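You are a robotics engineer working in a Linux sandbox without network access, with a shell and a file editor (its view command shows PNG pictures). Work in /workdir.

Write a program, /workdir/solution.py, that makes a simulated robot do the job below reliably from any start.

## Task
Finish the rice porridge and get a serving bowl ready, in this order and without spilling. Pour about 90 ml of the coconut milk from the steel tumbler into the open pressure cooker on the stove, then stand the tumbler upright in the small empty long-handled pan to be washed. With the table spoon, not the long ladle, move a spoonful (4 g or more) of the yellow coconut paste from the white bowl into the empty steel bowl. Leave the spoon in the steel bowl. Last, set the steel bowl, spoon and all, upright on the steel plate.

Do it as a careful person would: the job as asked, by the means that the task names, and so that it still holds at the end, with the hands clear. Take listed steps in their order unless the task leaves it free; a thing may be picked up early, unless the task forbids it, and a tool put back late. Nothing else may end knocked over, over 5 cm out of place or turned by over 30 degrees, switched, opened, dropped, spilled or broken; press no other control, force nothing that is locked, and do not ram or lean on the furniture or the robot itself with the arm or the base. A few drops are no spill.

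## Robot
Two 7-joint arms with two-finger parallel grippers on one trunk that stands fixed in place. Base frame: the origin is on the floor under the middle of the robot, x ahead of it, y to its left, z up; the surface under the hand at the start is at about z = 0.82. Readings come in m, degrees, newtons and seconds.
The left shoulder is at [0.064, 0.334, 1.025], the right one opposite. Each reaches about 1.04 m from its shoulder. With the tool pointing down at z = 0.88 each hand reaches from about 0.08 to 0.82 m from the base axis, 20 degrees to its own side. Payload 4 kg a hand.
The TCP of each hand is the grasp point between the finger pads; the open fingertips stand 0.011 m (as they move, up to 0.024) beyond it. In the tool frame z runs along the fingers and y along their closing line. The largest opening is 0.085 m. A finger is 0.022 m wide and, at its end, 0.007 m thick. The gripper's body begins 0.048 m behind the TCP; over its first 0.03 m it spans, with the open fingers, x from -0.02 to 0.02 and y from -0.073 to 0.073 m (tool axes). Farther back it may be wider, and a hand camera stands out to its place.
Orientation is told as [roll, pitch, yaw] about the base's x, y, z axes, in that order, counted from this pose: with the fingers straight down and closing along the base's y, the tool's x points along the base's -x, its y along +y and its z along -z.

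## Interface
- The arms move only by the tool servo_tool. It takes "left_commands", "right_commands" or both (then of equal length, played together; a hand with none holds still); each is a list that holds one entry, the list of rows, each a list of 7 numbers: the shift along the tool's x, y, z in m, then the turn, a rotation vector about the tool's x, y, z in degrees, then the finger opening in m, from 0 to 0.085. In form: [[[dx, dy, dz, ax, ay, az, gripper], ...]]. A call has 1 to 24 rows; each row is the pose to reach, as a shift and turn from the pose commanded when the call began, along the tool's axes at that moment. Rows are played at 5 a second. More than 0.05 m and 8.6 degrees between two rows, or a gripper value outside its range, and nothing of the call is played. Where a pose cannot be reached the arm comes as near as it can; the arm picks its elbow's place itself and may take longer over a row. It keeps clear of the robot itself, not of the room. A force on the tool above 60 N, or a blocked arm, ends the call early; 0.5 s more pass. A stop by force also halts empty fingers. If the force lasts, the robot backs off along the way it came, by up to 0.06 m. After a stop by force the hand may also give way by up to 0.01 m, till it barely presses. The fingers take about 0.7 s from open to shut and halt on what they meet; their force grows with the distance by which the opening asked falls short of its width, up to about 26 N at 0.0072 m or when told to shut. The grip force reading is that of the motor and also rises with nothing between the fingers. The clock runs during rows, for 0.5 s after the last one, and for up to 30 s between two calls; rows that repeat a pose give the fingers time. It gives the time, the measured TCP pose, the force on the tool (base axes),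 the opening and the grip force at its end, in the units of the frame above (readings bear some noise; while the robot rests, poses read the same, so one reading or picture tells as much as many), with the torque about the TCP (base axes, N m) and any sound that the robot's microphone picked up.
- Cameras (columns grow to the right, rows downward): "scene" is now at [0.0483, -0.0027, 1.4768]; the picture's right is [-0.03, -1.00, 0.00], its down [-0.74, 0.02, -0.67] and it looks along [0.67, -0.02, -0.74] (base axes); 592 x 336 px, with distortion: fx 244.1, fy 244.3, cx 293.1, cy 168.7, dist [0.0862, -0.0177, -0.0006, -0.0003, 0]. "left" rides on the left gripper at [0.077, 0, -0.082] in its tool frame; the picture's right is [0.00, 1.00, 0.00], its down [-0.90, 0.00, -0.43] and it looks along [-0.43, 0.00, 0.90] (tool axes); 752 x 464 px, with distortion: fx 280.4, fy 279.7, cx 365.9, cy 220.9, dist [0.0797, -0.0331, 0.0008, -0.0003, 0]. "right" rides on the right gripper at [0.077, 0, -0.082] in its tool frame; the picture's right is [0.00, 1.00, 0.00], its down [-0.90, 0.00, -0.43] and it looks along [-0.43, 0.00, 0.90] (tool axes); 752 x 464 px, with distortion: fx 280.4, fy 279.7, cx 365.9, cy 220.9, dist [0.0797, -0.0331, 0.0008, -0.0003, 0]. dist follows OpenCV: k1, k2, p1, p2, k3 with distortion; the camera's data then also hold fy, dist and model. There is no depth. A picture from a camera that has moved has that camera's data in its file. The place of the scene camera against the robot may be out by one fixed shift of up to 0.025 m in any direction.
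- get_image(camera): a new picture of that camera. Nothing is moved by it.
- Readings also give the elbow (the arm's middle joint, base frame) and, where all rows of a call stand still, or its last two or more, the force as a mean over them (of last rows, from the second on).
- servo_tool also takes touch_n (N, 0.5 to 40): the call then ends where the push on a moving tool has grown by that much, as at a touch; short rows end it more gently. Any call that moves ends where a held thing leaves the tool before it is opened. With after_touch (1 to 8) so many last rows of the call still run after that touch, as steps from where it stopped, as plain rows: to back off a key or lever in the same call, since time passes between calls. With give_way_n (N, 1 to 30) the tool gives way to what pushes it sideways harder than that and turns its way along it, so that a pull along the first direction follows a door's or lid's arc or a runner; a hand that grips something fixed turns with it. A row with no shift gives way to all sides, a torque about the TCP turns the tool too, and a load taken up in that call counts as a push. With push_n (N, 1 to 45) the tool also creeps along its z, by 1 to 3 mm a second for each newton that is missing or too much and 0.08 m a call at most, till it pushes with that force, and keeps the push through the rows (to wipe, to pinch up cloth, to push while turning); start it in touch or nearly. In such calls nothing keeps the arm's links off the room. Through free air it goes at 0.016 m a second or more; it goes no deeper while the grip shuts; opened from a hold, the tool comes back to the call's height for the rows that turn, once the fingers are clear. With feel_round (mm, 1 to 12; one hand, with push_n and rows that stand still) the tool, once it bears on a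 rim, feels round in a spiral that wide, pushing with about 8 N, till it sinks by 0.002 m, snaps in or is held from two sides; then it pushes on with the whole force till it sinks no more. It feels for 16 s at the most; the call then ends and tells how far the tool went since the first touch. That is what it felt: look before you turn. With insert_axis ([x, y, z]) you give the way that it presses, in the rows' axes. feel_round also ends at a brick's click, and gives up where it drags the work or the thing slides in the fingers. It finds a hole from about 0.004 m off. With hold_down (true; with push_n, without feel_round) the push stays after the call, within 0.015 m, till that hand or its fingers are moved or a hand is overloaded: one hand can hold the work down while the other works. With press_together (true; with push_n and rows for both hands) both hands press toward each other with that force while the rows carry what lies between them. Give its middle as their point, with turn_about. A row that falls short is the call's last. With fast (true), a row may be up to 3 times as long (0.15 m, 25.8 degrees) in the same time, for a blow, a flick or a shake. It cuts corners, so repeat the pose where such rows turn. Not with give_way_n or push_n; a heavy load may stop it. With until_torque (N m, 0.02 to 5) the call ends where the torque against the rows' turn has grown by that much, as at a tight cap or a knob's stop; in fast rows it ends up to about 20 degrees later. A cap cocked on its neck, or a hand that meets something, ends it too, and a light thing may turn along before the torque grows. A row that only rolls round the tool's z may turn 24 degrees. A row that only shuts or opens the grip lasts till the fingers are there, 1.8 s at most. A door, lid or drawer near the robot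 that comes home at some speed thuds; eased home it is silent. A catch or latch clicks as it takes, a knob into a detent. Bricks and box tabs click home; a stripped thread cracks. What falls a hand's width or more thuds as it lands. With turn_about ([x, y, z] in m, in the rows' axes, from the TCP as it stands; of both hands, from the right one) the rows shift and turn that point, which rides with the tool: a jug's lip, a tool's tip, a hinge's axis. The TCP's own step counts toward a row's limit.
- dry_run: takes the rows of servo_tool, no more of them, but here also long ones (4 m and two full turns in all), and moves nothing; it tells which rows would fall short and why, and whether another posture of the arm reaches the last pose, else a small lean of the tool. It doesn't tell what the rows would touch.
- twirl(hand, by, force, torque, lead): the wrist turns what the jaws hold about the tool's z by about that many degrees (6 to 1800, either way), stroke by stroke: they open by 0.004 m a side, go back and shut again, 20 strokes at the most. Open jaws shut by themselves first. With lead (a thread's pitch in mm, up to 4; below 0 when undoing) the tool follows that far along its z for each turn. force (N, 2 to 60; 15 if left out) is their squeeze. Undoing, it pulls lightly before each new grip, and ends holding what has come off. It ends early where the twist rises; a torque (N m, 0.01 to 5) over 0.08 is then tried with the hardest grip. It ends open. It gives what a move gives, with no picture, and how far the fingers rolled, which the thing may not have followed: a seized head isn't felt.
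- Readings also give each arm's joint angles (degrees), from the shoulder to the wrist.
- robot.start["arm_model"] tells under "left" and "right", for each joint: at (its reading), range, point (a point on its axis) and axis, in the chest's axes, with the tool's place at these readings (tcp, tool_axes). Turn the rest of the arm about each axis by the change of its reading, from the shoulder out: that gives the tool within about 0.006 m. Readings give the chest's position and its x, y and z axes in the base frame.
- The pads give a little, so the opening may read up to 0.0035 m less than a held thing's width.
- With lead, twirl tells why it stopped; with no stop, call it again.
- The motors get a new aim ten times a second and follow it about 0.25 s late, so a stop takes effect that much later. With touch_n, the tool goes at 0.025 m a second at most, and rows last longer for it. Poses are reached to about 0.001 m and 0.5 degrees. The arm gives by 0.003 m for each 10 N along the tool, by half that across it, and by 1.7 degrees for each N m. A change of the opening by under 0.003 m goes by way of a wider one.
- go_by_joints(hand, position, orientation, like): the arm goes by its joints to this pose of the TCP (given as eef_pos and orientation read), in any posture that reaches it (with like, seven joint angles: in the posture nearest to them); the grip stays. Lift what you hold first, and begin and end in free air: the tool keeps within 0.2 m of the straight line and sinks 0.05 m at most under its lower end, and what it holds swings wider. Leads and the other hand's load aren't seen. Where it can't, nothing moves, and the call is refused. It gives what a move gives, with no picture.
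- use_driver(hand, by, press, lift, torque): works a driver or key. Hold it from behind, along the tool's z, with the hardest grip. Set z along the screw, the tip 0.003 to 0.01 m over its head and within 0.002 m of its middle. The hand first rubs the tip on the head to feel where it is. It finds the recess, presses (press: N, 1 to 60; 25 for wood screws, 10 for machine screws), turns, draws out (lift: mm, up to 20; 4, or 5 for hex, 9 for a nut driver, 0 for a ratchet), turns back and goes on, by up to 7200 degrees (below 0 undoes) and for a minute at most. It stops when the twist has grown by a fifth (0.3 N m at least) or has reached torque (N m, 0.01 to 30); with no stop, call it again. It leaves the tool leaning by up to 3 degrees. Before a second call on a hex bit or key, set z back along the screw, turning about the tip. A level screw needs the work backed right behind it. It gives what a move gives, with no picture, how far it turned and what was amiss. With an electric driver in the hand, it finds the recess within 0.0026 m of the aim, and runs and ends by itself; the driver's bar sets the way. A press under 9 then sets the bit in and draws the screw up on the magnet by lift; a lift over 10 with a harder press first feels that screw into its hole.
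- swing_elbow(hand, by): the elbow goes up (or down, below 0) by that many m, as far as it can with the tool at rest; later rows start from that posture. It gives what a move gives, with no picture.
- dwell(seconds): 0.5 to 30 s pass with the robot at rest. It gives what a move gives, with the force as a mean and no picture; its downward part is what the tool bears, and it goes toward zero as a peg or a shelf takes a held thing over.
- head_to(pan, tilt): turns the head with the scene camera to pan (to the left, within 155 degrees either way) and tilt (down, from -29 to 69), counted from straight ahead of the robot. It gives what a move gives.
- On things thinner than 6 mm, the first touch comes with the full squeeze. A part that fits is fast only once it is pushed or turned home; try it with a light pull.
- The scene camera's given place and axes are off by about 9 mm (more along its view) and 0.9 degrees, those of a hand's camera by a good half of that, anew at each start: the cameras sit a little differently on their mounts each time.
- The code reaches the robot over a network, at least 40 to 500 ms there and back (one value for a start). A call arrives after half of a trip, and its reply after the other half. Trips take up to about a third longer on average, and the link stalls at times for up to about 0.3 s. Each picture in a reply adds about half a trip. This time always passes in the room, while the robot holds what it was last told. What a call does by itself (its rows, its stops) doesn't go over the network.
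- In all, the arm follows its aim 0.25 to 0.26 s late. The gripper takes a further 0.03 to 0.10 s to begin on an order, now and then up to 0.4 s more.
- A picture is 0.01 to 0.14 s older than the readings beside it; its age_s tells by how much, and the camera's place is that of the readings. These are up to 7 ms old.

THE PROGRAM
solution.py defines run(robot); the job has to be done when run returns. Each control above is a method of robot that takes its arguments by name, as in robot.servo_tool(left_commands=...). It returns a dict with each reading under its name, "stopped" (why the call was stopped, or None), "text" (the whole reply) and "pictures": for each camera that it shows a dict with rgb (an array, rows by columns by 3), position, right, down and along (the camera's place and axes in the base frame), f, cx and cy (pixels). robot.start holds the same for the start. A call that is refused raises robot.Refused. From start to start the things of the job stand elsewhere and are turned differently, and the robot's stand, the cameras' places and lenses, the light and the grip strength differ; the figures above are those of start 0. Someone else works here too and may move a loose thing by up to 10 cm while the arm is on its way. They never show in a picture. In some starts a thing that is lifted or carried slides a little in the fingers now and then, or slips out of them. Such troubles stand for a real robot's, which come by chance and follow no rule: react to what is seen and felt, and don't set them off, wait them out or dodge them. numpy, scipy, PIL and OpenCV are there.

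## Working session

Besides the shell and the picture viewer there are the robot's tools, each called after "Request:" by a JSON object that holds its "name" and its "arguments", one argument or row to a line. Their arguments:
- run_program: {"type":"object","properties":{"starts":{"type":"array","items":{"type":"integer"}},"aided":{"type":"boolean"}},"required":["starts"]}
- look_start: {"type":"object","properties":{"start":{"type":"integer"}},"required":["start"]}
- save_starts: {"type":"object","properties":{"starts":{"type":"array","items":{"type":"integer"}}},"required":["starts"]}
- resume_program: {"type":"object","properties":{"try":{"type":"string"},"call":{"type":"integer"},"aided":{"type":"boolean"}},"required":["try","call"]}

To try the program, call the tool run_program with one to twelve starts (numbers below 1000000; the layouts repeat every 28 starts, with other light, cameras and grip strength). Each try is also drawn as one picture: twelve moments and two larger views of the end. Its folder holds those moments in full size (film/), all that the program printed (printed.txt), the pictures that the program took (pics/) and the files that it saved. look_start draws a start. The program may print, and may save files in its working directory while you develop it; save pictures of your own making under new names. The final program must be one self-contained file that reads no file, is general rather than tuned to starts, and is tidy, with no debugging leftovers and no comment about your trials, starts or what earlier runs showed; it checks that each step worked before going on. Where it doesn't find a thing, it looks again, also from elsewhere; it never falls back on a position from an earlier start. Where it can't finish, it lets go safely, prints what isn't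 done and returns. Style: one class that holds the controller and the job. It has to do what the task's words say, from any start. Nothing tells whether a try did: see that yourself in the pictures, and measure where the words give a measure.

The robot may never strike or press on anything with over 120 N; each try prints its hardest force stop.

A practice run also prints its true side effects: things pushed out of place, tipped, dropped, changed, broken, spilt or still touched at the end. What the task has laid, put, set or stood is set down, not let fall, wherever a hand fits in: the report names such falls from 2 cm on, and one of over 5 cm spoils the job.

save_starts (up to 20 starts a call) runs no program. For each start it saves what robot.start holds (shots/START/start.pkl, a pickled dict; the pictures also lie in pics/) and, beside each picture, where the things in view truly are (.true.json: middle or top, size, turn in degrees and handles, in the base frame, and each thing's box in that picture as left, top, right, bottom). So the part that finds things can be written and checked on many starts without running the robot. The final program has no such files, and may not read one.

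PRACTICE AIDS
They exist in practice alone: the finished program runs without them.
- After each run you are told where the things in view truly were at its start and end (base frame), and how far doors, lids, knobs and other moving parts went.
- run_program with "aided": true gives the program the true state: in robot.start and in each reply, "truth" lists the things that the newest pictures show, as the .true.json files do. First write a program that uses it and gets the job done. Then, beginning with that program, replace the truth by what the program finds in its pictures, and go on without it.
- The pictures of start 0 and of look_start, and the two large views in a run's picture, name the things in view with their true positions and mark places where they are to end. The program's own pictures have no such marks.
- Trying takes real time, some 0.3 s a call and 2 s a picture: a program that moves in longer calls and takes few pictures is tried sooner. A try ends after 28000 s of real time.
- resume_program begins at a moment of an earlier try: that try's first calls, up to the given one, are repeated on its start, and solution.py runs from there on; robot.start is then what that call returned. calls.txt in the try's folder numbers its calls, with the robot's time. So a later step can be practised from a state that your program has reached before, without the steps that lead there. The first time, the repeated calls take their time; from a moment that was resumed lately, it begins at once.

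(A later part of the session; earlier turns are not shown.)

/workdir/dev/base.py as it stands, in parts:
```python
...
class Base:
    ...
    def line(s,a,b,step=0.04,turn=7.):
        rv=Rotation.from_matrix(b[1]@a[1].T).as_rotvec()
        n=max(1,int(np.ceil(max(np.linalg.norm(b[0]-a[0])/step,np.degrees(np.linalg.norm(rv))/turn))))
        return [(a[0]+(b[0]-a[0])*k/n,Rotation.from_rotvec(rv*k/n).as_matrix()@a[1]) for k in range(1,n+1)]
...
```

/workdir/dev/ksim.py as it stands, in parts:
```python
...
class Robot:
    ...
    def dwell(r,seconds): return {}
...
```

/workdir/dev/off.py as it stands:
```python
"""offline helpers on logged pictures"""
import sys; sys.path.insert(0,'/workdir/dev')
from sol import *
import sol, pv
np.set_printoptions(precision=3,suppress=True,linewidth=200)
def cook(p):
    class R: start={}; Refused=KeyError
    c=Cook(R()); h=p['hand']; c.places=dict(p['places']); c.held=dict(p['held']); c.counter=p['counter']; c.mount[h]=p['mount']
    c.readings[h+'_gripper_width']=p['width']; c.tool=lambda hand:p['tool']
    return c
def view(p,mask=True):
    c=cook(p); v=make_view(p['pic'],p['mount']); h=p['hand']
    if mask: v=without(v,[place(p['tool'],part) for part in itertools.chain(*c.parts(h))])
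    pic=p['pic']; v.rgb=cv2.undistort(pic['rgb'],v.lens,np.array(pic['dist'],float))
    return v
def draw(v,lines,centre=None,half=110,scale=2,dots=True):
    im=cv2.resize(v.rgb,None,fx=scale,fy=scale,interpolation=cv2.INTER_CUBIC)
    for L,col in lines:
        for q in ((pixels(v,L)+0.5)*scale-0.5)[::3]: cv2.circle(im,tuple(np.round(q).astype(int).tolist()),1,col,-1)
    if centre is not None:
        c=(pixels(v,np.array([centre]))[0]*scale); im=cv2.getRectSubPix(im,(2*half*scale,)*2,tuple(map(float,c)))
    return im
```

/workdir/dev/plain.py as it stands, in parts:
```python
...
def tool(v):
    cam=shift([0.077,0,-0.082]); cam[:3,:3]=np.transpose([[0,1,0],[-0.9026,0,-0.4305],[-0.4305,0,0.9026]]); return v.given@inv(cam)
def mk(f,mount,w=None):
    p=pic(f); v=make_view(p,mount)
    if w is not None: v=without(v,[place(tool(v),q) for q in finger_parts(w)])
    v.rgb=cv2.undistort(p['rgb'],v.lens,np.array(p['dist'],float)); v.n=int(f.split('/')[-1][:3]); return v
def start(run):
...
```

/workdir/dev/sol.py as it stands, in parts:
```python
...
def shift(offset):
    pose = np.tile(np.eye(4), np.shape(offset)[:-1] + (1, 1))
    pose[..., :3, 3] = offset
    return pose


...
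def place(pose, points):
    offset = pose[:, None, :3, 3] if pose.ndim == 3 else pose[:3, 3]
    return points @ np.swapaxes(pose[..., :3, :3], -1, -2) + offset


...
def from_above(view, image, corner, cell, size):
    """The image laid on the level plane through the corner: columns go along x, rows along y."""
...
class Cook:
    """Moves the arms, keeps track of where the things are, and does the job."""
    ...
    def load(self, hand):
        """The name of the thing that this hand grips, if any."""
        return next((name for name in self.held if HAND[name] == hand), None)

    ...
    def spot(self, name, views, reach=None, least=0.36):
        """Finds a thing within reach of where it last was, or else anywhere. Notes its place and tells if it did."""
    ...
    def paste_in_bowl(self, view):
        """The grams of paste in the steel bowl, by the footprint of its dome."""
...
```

View /workdir/out/a.png

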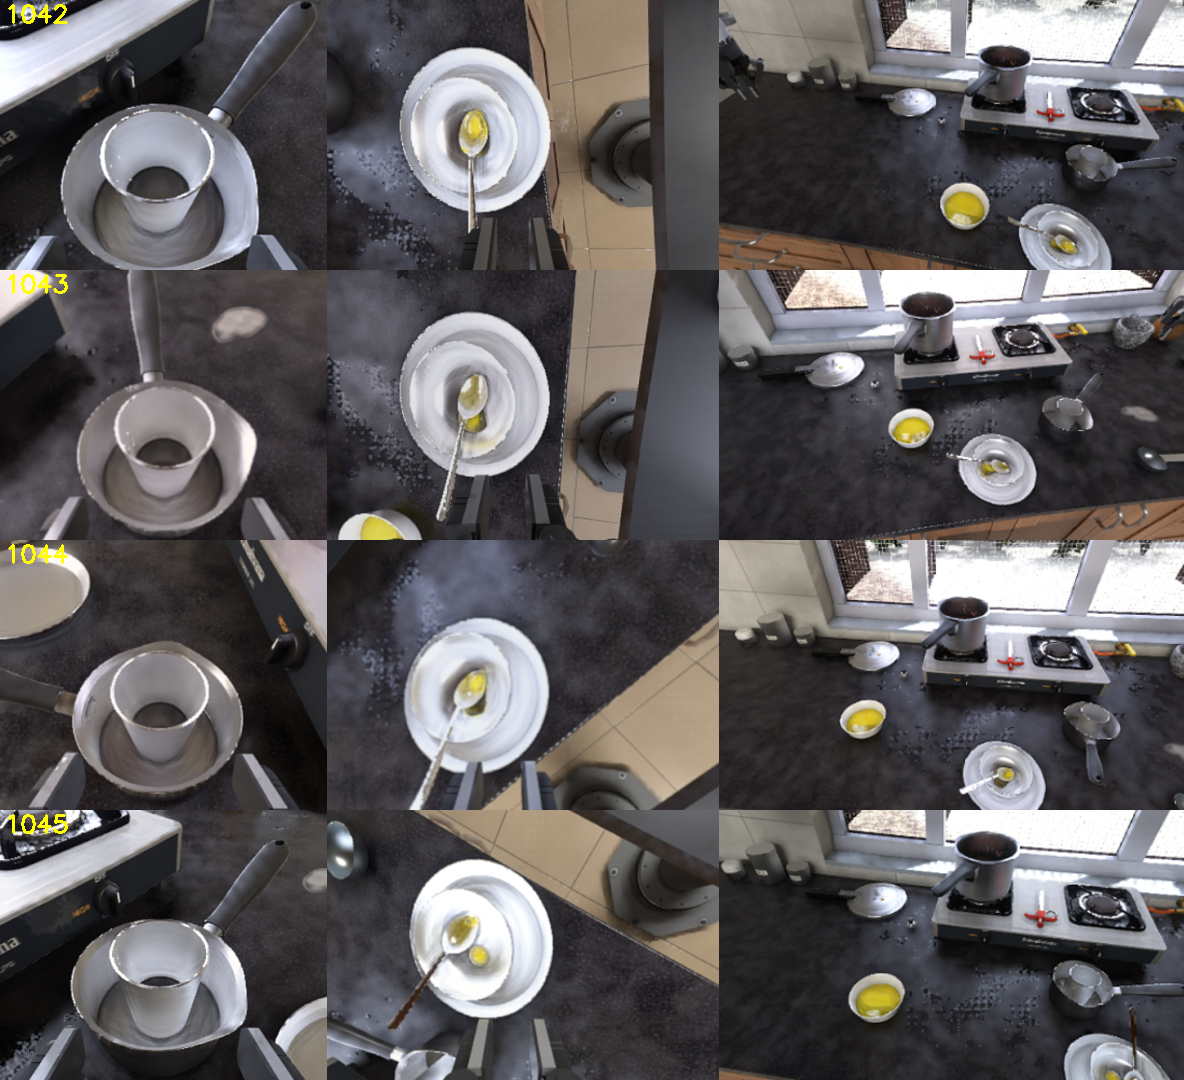

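View /workdir/out/b.png

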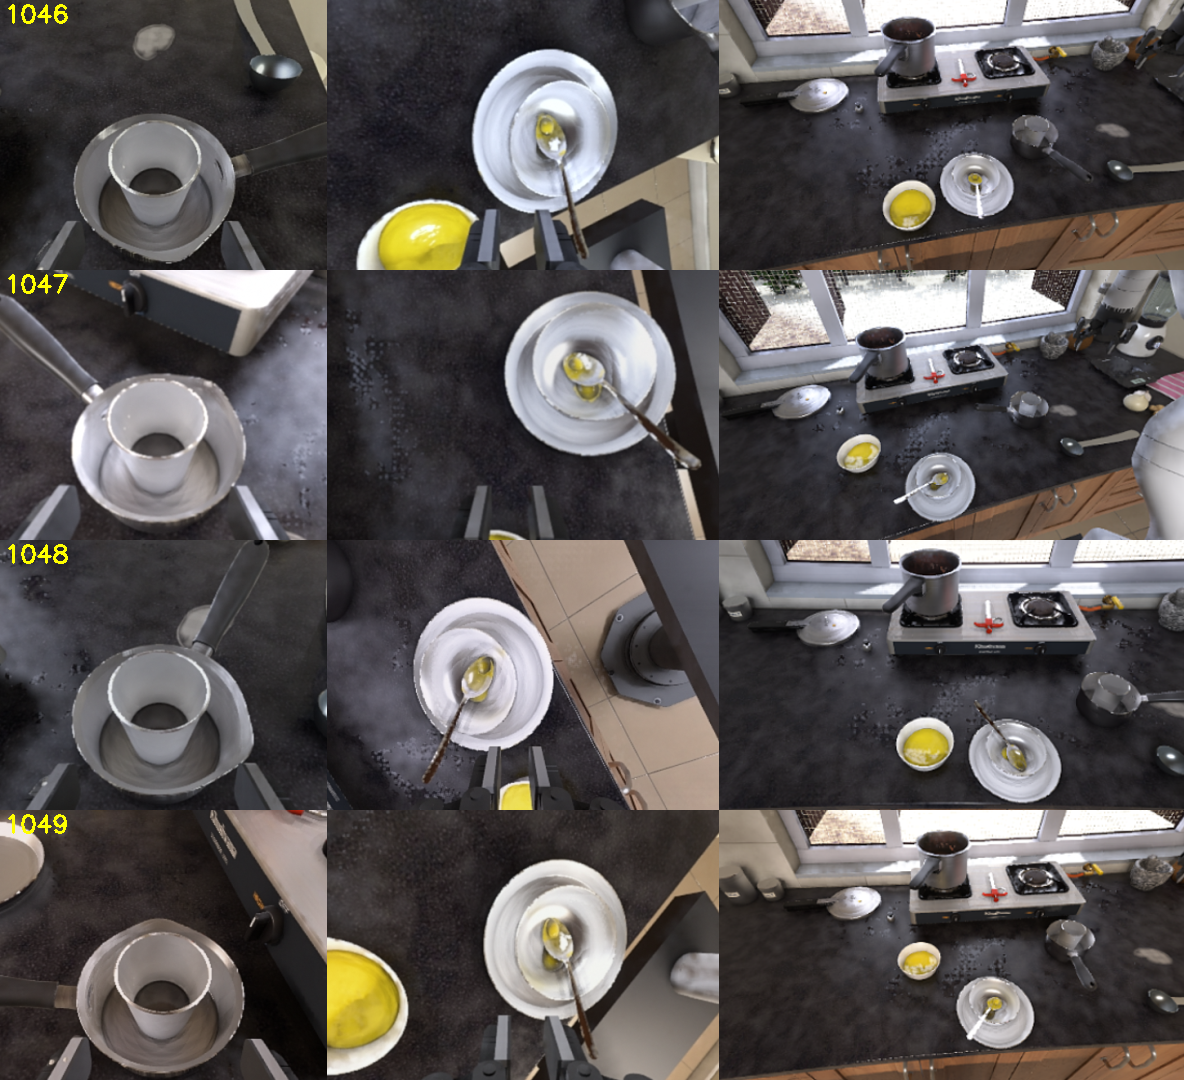

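View /workdir/out/c.png

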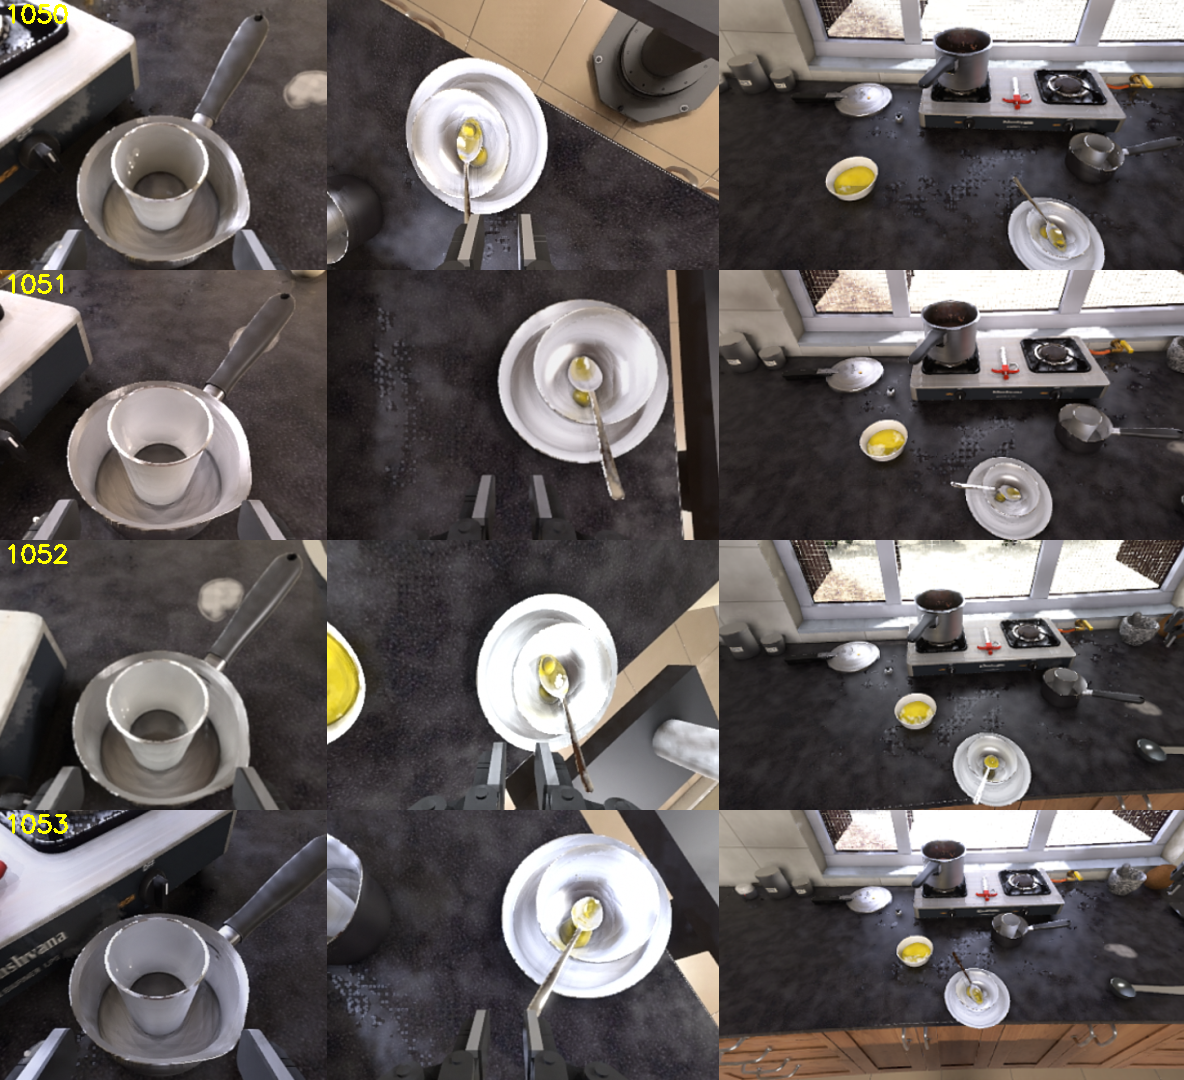

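View /workdir/runs/043_start1045/film.png

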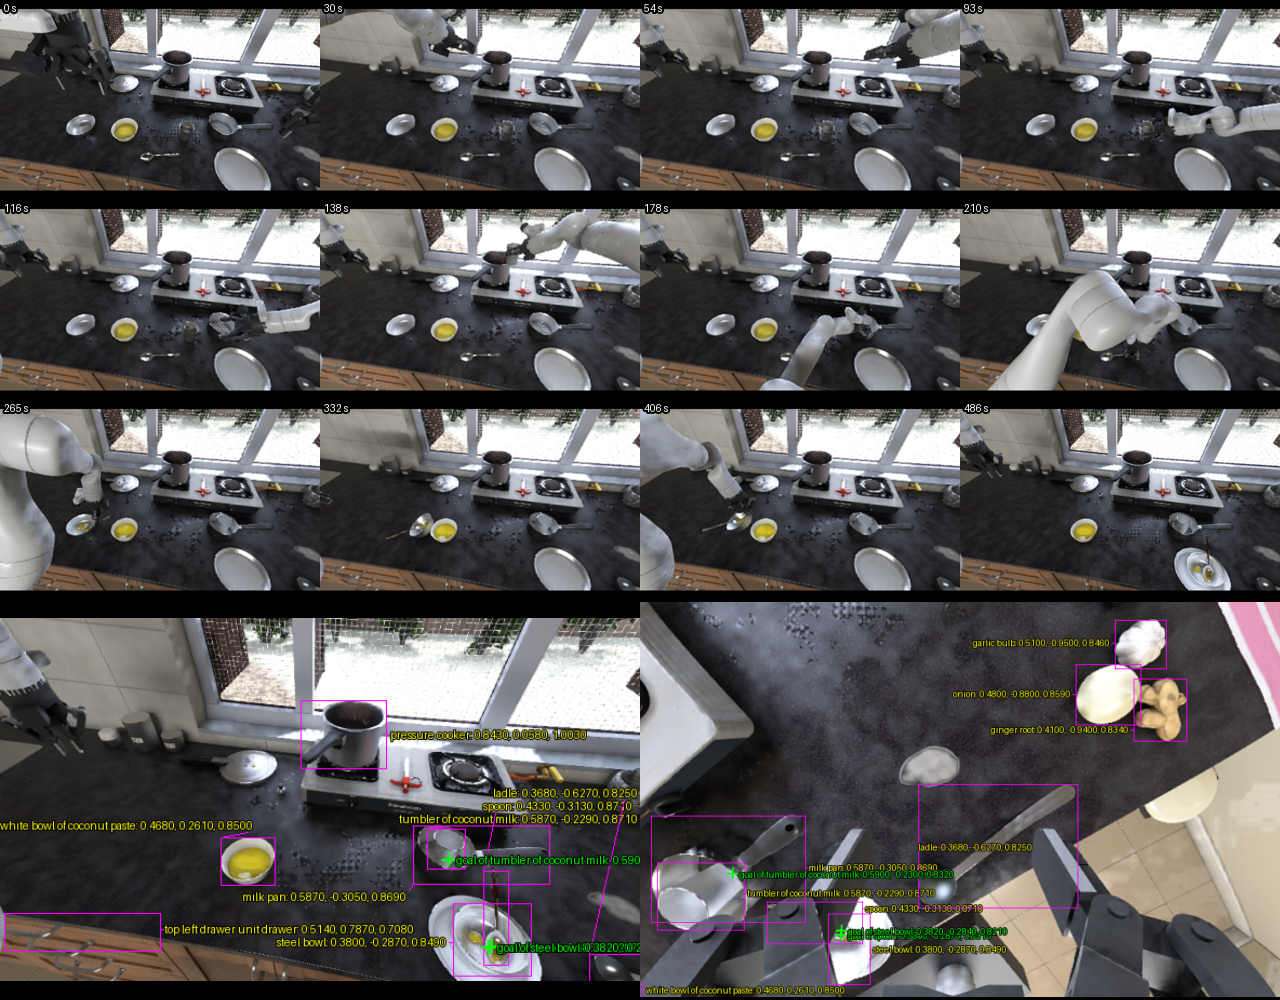

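```bash
cd /workdir; cat dev/plain.py; ls runs/043_start1045/pics/*left.png | tr '\n' ' ' | sed 's#runs/043_start1045/pics/##g'; echo; cat runs/043_start1045/printed.txt; sed -n 1,5p runs/043_start1045/calls.txt; head -30 dev/weigh.py
```

```text
"""load the plain pictures of an unlogged run"""
import sys,json,glob,pickle; sys.path.insert(0,'/workdir/dev')
from off import *
def pic(f):
    p=json.load(open(f[:-4]+'.json')); p['rgb']=cv2.imread(f)[...,::-1].copy(); return p
def tool(v):
    cam=shift([0.077,0,-0.082]); cam[:3,:3]=np.transpose([[0,1,0],[-0.9026,0,-0.4305],[-0.4305,0,0.9026]]); return v.given@inv(cam)
def mk(f,mount,w=None):
    p=pic(f); v=make_view(p,mount)
    if w is not None: v=without(v,[place(tool(v),q) for q in finger_parts(w)])
    v.rgb=cv2.undistort(p['rgb'],v.lens,np.array(p['dist'],float)); v.n=int(f.split('/')[-1][:3]); return v
def start(run):
    d='/workdir/runs/%s/pics/'%run; F=[f for f in sorted(glob.glob(d+'*_left.png')+glob.glob(d+'*_right.png')) if not f.split('/')[-1].startswith('000')]
    class R: start={}; Refused=KeyError
    c=Cook(R())
    V={'left':[mk(f,np.eye(4),0.085) for f in F[:4]],'right':[mk(f,np.eye(4),0.085) for f in F[4:8]]}
    c.calibrate(V)
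    for n in OUTLINES: c.spot(n,V['left']+V['right'])
    return c,{int(f.split('/')[-1][:3]):f for f in F}
000_left.png 007_left.png 011_left.png 015_left.png 018_left.png 128_left.png 131_left.png 139_left.png 143_left.png 153_left.png 159_left.png 163_left.png 170_left.png 173_left.png 179_left.png 182_left.png 187_left.png 211_left.png 218_left.png 222_left.png 225_left.png 229_left.png 233_left.png 237_left.png 241_left.png 244_left.png 248_left.png 251_left.png 260_left.png 269_left.png 274_left.png 277_left.png 282_left.png 285_left.png 291_left.png 295_left.png 302_left.png 305_left.png 
Trouble: the tumbler has slipped out of the fingers.
Poured 88 ml of coconut milk.
Moved about 8 g of coconut paste.
Trouble: the steel bowl has slipped out of the fingers.
The job is done.
1 8.5 s go_by_joints
2 16.9 s go_by_joints
3 19.7 s servo_tool
4 20.9 s dwell
5 21.0 s get_image


# ---- experiment: weighs the spoon loaded and emptied, in the same pose
class Inj(Dev):
    def weigh(s,what):
        s.call('dwell',seconds=2)
        w=[s.call('dwell',seconds=30)['left_mean force'][2] for _ in range(6)]; print('W',what,w,'%.4f'%np.mean(w)); return np.mean(w)
    def approach(s,hand,name,plans,looks=1):
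        path=super().approach(hand,name,plans,looks)
        if name=='steel bowl': s.at=s.tool(hand); s.w0=s.weigh('loaded')
        return path
    def paste_in_bowl(s,v):
        g=super().paste_in_bowl(v); s.move('left',s.at); w=s.weigh('emptied'); print('weighed %.1f g, seen %.1f g'%((w-s.w0)/9.81*1000,g)); return g
def run(robot):
    c=Inj(robot)
    try: c.survey(); c.attempt(c.move_paste)
    finally: pickle.dump(_P,open('pics.pkl','wb'))
```

```bash
cd /workdir; cat > dev/t49.py <<'E'
from plain import *
c,F=start('043_start1045')
P=dict(c.places)
ims=[]
def crop(n,pose):
    v=mk(F[n],c.mount['left'])
    c.places['steel bowl']=pose
    if not c.spot('steel bowl',[v],0.015,least=0.15): print('no fit',n)
    pose=c.places['steel bowl']
    cell,half=0.0004,200
    corner=place(pose,np.array([-half*cell,-half*cell,0.01]))
    im=np.dstack([from_above(v,v.rgb[...,k].astype(np.float32),corner,cell,(2*half,2*half)) for k in (2,1,0)]).astype(np.uint8).copy()
    cv2.putText(im,str(n),(4,22),0,0.8,(0,0,255),2); ims.append(im)
    print(n,pose[:3,3].round(3),'%.1f g'%c.paste_in_bowl(v))
for n in (153,159,163): crop(n,P['steel bowl'])
for n in (291,302,305): 
    crop(n,shift([0.380,-0.287,c.counter+0.002])) if n>300 else None
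cv2.imwrite('out/d.png',np.vstack([np.hstack(ims[:3]),np.hstack(ims[3:]+[0*ims[0]])]))
E
cd dev && python3 t49.py 2>&1 | tail; cd ..; sed -i "s#'out/d.png'#'/workdir/out/d.png'#" dev/t49.py; cd dev; python3 t49.py >/dev/null 2>&1; ls -la ../out/d.png
```

```text
153 [0.465 0.489 0.82 ] 10.3 g
159 [0.465 0.49  0.82 ] 7.8 g
163 [0.465 0.489 0.82 ] 0.7 g
302 [ 0.382 -0.288  0.822] 8.8 g
305 [ 0.382 -0.287  0.822] 7.5 g
-rw-r--r-- 1 agent agent 884280 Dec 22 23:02 ../out/d.png
```

View /workdir/out/d.png

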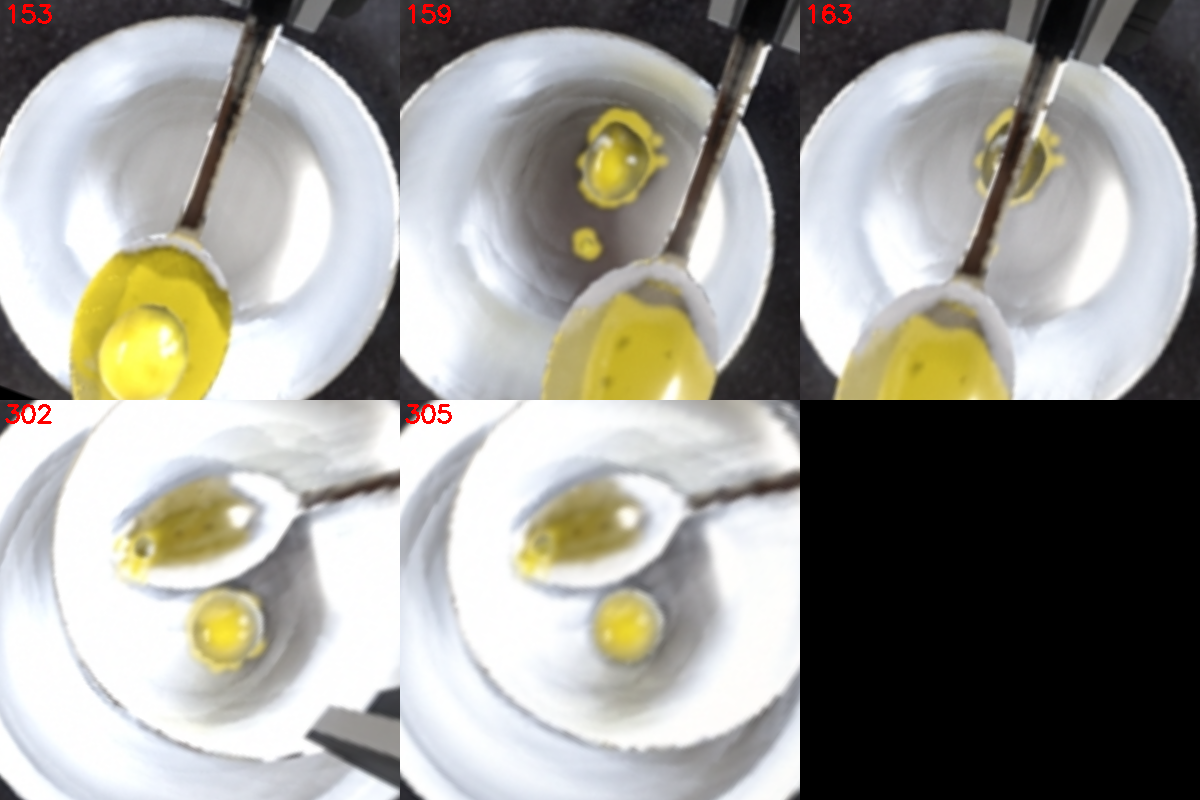

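```bash
cd /workdir; grep -H "weighed" runs/*/printed.txt runs/*/log.txt 2>/dev/null | cut -c1-140; ls runs | sed 's/_start.*//' | uniq -c | tr '\n' ' '
```

```text
runs/027_start57/printed.txt:weighed 12.7 g, seen 6.6 g
runs/027_start62/printed.txt:weighed 8.7 g, seen 12.7 g
runs/027_start68/printed.txt:weighed 9.5 g, seen 12.2 g
runs/027_start73/printed.txt:weighed 8.8 g, seen 12.2 g
      1 002       1 003       1 004       1 005       1 006       1 007       1 008      12 009       1 010       6 011       8 012       1 013       6 014      12 015       4 016       1 017       3 018       8 019       8 020       2 021       8 022       8 023       6 024       4 025       8 026       4 027      10 028       1 029       1 030       1 031       6 032       6 033      12 034       1 035       2 036       4 037      12 038       1 039       1 040       1 041       6 042      12 043 
```

```bash
cd /workdir; grep -H "^W " runs/027*/printed.txt | cut -c1-160; for s in 1042 1046 1051; do ls runs/043_start$s/pics/*left.png | tr '\n' ' ' | sed "s#runs/043_start$s/pics/##g"; echo; done; for s in 57 62 68 73; do ls runs/027_start$s/pics/*left.png | tr '\n' ' ' | sed "s#runs/027_start$s/pics/##g"; echo; done; sed -n 85,135p runs/043_start1051/calls.txt | tr '\n' ';'; diff <(sed -n '/def move_paste/,/def lay_spoon/p' runs/027_start57/solution.py) <(sed -n '/def move_paste/,/def lay_spoon/p' solution.py)
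```

```text
runs/027_start57/printed.txt:W loaded [-0.58, -0.52, -0.58, -0.52, -0.57, -0.48] -0.5417
runs/027_start57/printed.txt:W emptied [-0.45, -0.43, -0.42, -0.44, -0.41, -0.35] -0.4167
runs/027_start62/printed.txt:W loaded [-0.48, -0.58, -0.63, -0.6, -0.6, -0.59] -0.5800
runs/027_start62/printed.txt:W emptied [-0.46, -0.52, -0.47, -0.51, -0.53, -0.48] -0.4950
runs/027_start68/printed.txt:W loaded [-0.64, -0.62, -0.55, -0.59, -0.58, -0.59] -0.5950
runs/027_start68/printed.txt:W emptied [-0.49, -0.51, -0.53, -0.48, -0.51, -0.49] -0.5017
runs/027_start73/printed.txt:W loaded [-0.55, -0.58, -0.64, -0.61, -0.57, -0.57] -0.5867
runs/027_start73/printed.txt:W emptied [-0.51, -0.53, -0.48, -0.47, -0.45, -0.56] -0.5000
000_left.png 007_left.png 011_left.png 015_left.png 019_left.png 100_left.png 103_left.png 111_left.png 116_left.png 126_left.png 132_left.png 136_left.png 143_left.png 146_left.png 152_left.png 155_left.png 160_left.png 168_left.png 176_left.png 179_left.png 
000_left.png 007_left.png 011_left.png 015_left.png 019_left.png 098_left.png 102_left.png 112_left.png 116_left.png 120_left.png 124_left.png 127_left.png 141_left.png 147_left.png 156_left.png 162_left.png 166_left.png 173_left.png 176_left.png 182_left.png 185_left.png 190_left.png 195_left.png 202_left.png 205_left.png 
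000_left.png 007_left.png 011_left.png 015_left.png 018_left.png 096_left.png 100_left.png 108_left.png 112_left.png 122_left.png 128_left.png 133_left.png 139_left.png 143_left.png 148_left.png 151_left.png 157_left.png 161_left.png 169_left.png 172_left.png 175_left.png 179_left.png 182_left.png 
000_left.png 007_left.png 011_left.png 015_left.png 019_left.png 045_left.png 048_left.png 057_left.png 062_left.png 073_left.png 091_left.png 
000_left.png 007_left.png 011_left.png 015_left.png 018_left.png 042_left.png 046_left.png 055_left.png 061_left.png 073_left.png 091_left.png 
000_left.png 007_left.png 011_left.png 015_left.png 019_left.png 046_left.png 050_left.png 058_left.png 063_left.png 076_left.png 094_left.png 
000_left.png 007_left.png 011_left.png 015_left.png 019_left.png 045_left.png 048_left.png 057_left.png 062_left.png 073_left.png 091_left.png 
85 179.5 s servo_tool;86 180.6 s dwell;87 180.7 s get_image;88 181.5 s dry_run;89 185.9 s servo_tool;90 187.0 s dwell;91 187.1 s get_image;92 190.1 s servo_tool;93 193.5 s servo_tool;94 196.9 s servo_tool;95 201.4 s dwell;96 203.6 s dry_run;97 206.2 s servo_tool;98 207.4 s dwell;99 207.4 s get_image;100 212.5 s servo_tool;101 216.1 s dwell;102 219.8 s servo_tool;103 221.0 s dwell;104 221.0 s get_image;105 221.9 s dry_run;106 223.3 s servo_tool;107 224.4 s dwell;108 224.5 s get_image;109 227.2 s servo_tool;110 229.4 s servo_tool;111 230.3 s servo_tool;112 232.7 s servo_tool;113 233.9 s dwell;114 233.9 s get_image;115 235.4 s servo_tool;116 236.5 s dwell;117 236.6 s get_image;118 238.8 s servo_tool;119 240.4 s dry_run;120 242.6 s servo_tool;121 243.7 s dwell;122 243.8 s get_image;123 245.3 s servo_tool;124 246.4 s dwell;125 246.5 s get_image;126 250.3 s servo_tool;127 251.6 s servo_tool;128 253.3 s servo_tool;129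 254.5 s dwell;130 254.5 s get_image;131 255.5 s dry_run;132 260.9 s servo_tool;133 262.0 s dwell;134 262.1 s get_image;135 264.2 s servo_tool;
```

```bash
cd /workdir; cat > dev/t50.py <<'E'
from plain import *
import os
runs=['027_start%d'%s for s in (57,62,68,73)]+['043_start%d'%s for s in range(1042,1054)]
ims=[]
for run in runs:
    c,F=start(run)
    L=[n for n in sorted(F) if F[n].endswith('left.png')]
    calls=[l.split() for l in open('/workdir/runs/%s/calls.txt'%run)]
    # the picture after the 3 s dwell of emptying: found by the tool being near the steel bowl with paste seen aside
    home=c.places['steel bowl']; best=None
    cands=[]
    for n in L[4:]:
        v=mk(F[n],c.mount['left']); t=tool(v)
        if norm((t-home)[:2,3])<0.2: cands.append((n,v))
    # pictures: loaded spoon over the bowl, then the check
    allv=[(n,mk(F[n],c.mount['left'])) for n in L[4:]]
    gi=[i for i,l in enumerate(calls) if l[3]=='get_image']
    pick=None
    for i in gi:
        if i>4 and [l[3] for l in calls[i-4:i]]==['servo_tool','dwell','servo_tool','dwell'] and 3<float(calls[i-3][1])-float(calls[i-4][1])<4.6: pick=i
    if run.startswith('027'): n=L[-1]
    else:
        order=[n for n in sorted(F)]
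        n=order[gi.index(pick)]
    v=mk(F[n],c.mount['left'])
    c.spot('steel bowl',[v],0.12 if not c.spot('steel bowl',[v],0.015,least=0.2) else 0.015,least=0.2)
    pose=c.places['steel bowl']
    cell,half=0.0003,150
    corner=place(pose,np.array([-half*cell,-half*cell,0.01]))
    im=np.dstack([from_above(v,v.rgb[...,k].astype(np.float32),corner,cell,(2*half,2*half)) for k in (2,1,0)]).astype(np.uint8).copy()
    g=c.paste_in_bowl(v)
    cv2.putText(im,'%s %.1f'%(run.split('start')[1],g),(4,22),0,0.7,(0,0,255),2); cv2.line(im,(10,290),(110,290),(0,0,255),2); ims.append(im); print(run,n,round(g,1),flush=True)
cv2.imwrite('/workdir/out/d.png',np.vstack([np.hstack(ims[k:k+4]) for k in range(0,16,4)]))
E
cd dev && timeout 560 python3 t50.py 2>&1 | tail -20
```

```text
027_start57 91 8.9
027_start62 91 13.5
027_start68 94 12.5
027_start73 91 13.4
043_start1042 132 11.0
043_start1043 129 12.9
043_start1044 130 11.8
043_start1045 159 7.9
043_start1046 162 6.6
043_start1047 131 14.0
043_start1048 133 12.6
043_start1049 129 15.7
043_start1050 128 9.1
043_start1051 128 6.3
043_start1052 128 12.7
043_start1053 129 19.0
```

View /workdir/out/d.png

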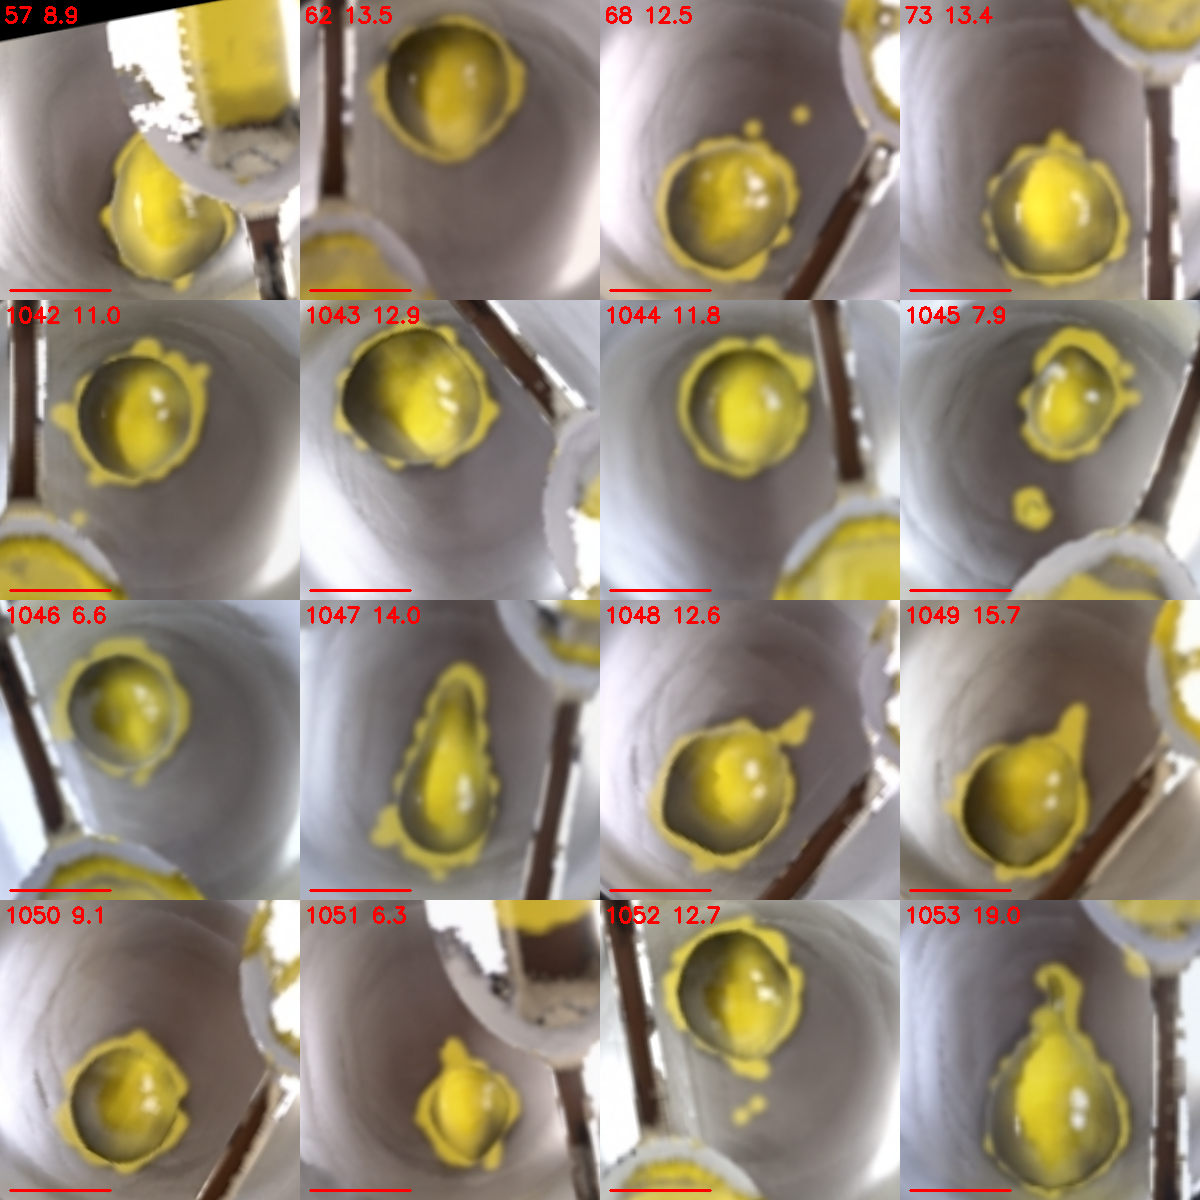

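```bash
cd /workdir; python3 - <<'E'
import cv2,numpy as np
rows=[]
for run,ns in (('043_start1051',(112,122,128,133)),('043_start1045',(143,153,159,163)),('043_start1042',(116,126,132,136))):
    ims=[]
    for n in ns:
        i=cv2.imread(f'runs/{run}/pics/{n:03d}_left.png')[0:330,216:516]; cv2.putText(i,f'{run[-4:]} {n}',(4,320),0,0.6,(0,0,255),2); ims.append(i)
    rows.append(np.hstack(ims))
cv2.imwrite('out/d.png',np.vstack(rows))
E
```

```text
(no output)
```

View /workdir/out/d.png

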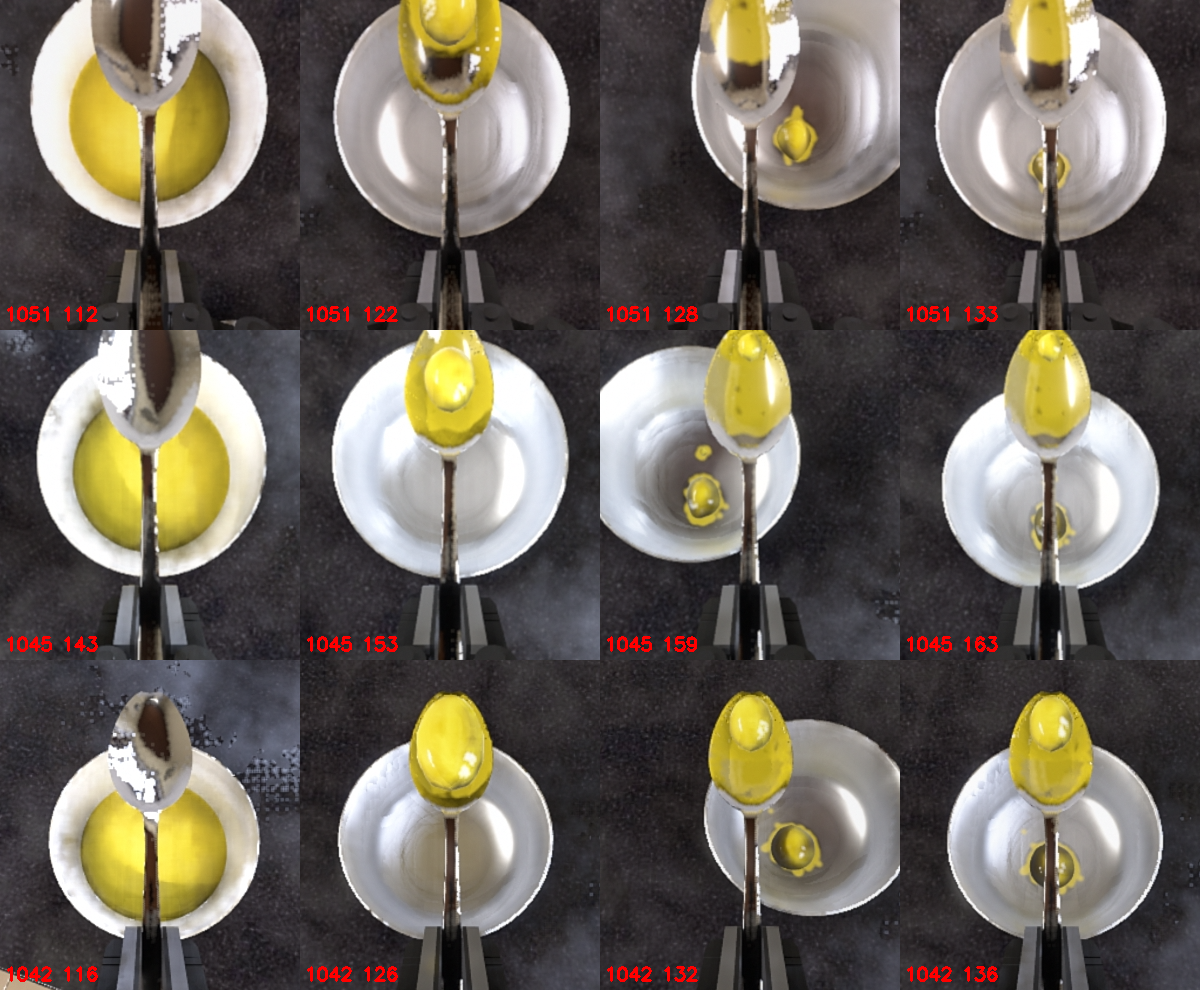

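```bash
cd /workdir; cat > dev/t51.py <<'E'
from plain import *
import os,sys
runs=sorted(os.path.basename(d) for r in ('028','034','038','043') for d in glob.glob('/workdir/runs/%s_start*'%r))
runs=runs[int(sys.argv[1])::2]
out=[]
for run in runs:
  try:
    c,F=start(run)
    calls=[l.split() for l in open('/workdir/runs/%s/calls.txt'%run)]
    gi=[i for i,l in enumerate(calls) if l[3]=='get_image']
    picks=[i for i in gi if i>4 and [l[3] for l in calls[i-4:i]]==['servo_tool','dwell','servo_tool','dwell'] and 3<float(calls[i-3][1])-float(calls[i-4][1])<4.6]
    order=sorted(F)
    for pick in picks:
        k=gi.index(pick); n=order[k]
        if not F[n].endswith('left.png'): continue
        v=mk(F[n],c.mount['left']); vb=mk(F[order[k-1]],c.mount['left'])
        c.spot('steel bowl',[v,vb],0.015,least=0.2) or c.spot('steel bowl',[v,vb],0.15,least=0.2)
        t=tool(vb); pitch=np.degrees(np.arccos(-t[2,2]))
        # spoon pose: level, over the bowl
        out.append(dict(run=run,n=n,f=F[n],fb=F[order[k-1]],mount=c.mount['left'].copy(),bowl=c.places['steel bowl'].copy(),pitch=pitch))
        print(run,n,round(pitch),flush=True)
  except Exception as e: print(run,'ERR',e)
pickle.dump(out,open('/workdir/out/paste%s.pkl'%sys.argv[1],'wb'))
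E
cd dev && (OMP_NUM_THREADS=1 timeout 560 python3 t51.py 0 > ../out/p0.txt 2>&1 & OMP_NUM_THREADS=1 timeout 560 python3 t51.py 1 > ../out/p1.txt 2>&1; wait); cat ../out/p0.txt ../out/p1.txt | sort | tr '\n' ';'
```

```text
028_start1008 128 22;028_start1009 128 8;028_start1009 148 6;028_start1010 132 36;028_start1011 130 12;028_start1012 133 28;028_start1013 162 36;028_start1014 153 36;028_start1015 161 36;028_start1016 129 36;028_start1017 128 26;034_start1018 163 28;034_start1019 130 37;034_start1021 127 38;034_start1022 128 35;034_start1023 128 10;034_start1024 164 35;034_start1025 130 35;034_start1026 128 41;034_start1027 132 21;034_start1028 131 28;034_start1029 129 36;038_start1030 131 27;038_start1031 165 35;038_start1033 129 5;038_start1034 136 27;038_start1035 135 28;038_start1036 152 21;038_start1037 159 15;038_start1038 131 35;038_start1039 186 11;038_start1039 205 19;038_start1040 130 32;038_start1041 133 36;038_start1041 153 36;043_start1042 132 35;043_start1043 129 29;043_start1044 130 36;043_start1045 159 21;043_start1046 162 28;043_start1047 131 36;043_start1048 133 35;043_start1049 129 35;043_start1050 128 35;043_start1051 128 17;043_start1052 128 36;043_start1053 129 35;
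```

```bash
cd /workdir; cat > dev/t52.py <<'E'
from plain import *
D=sorted(pickle.load(open('/workdir/out/paste0.pkl','rb'))+pickle.load(open('/workdir/out/paste1.pkl','rb')),key=lambda d:d['pitch'])
class R: start={}; Refused=KeyError
c=Cook(R()); ims=[]
for d in D:
    v=mk(d['f'],d['mount']); c.places={'steel bowl':d['bowl']}
    cell,half=0.0005,80
    corner=place(d['bowl'],np.array([-half*cell,-half*cell,0.01]))
    im=np.dstack([from_above(v,v.rgb[...,k].astype(np.float32),corner,cell,(2*half,2*half)) for k in (2,1,0)]).astype(np.uint8).copy()
    g=c.paste_in_bowl(v)
    cv2.putText(im,'%s p%d %.1f'%(d['run'].split('start')[1],d['pitch'],g),(2,14),0,0.5,(0,0,255),1); cv2.line(im,(5,155),(65,155),(0,0,255),2); ims.append(im)
ims+=[0*ims[0]]*(-len(ims)%8)
cv2.imwrite('/workdir/out/d.png',np.vstack([np.hstack(ims[k:k+8]) for k in range(0,len(ims),8)]))
E
cd dev && python3 t52.py
```

```text
(no output)
```

View /workdir/out/d.png

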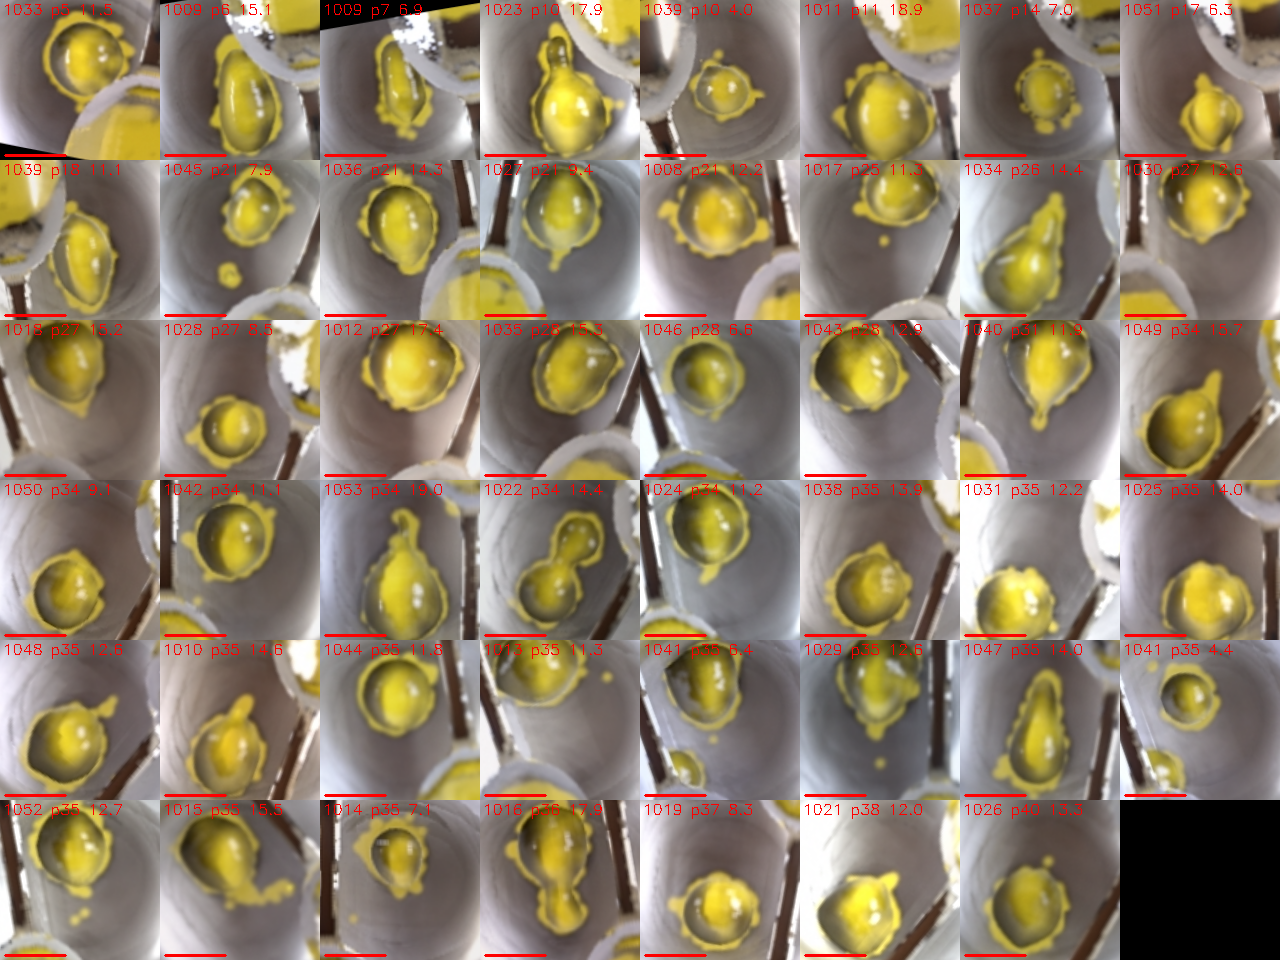

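```bash
cd /workdir; cat > solution.py <<'E'
import numpy as np
def run(robot):
    print(robot.start['left_eef_pos'], robot.start['left_orientation'])
    robot.dwell(seconds=2)
    for sec,n in ((1,40),(5,40),(30,12)):
        w=np.array([robot.dwell(seconds=sec)['left_mean force'][2] for _ in range(n)])
        print(sec,n,'mean %.4f sd %.4f'%(w.mean(),w.std(ddof=1)))
E
```

```text
(no output)
```

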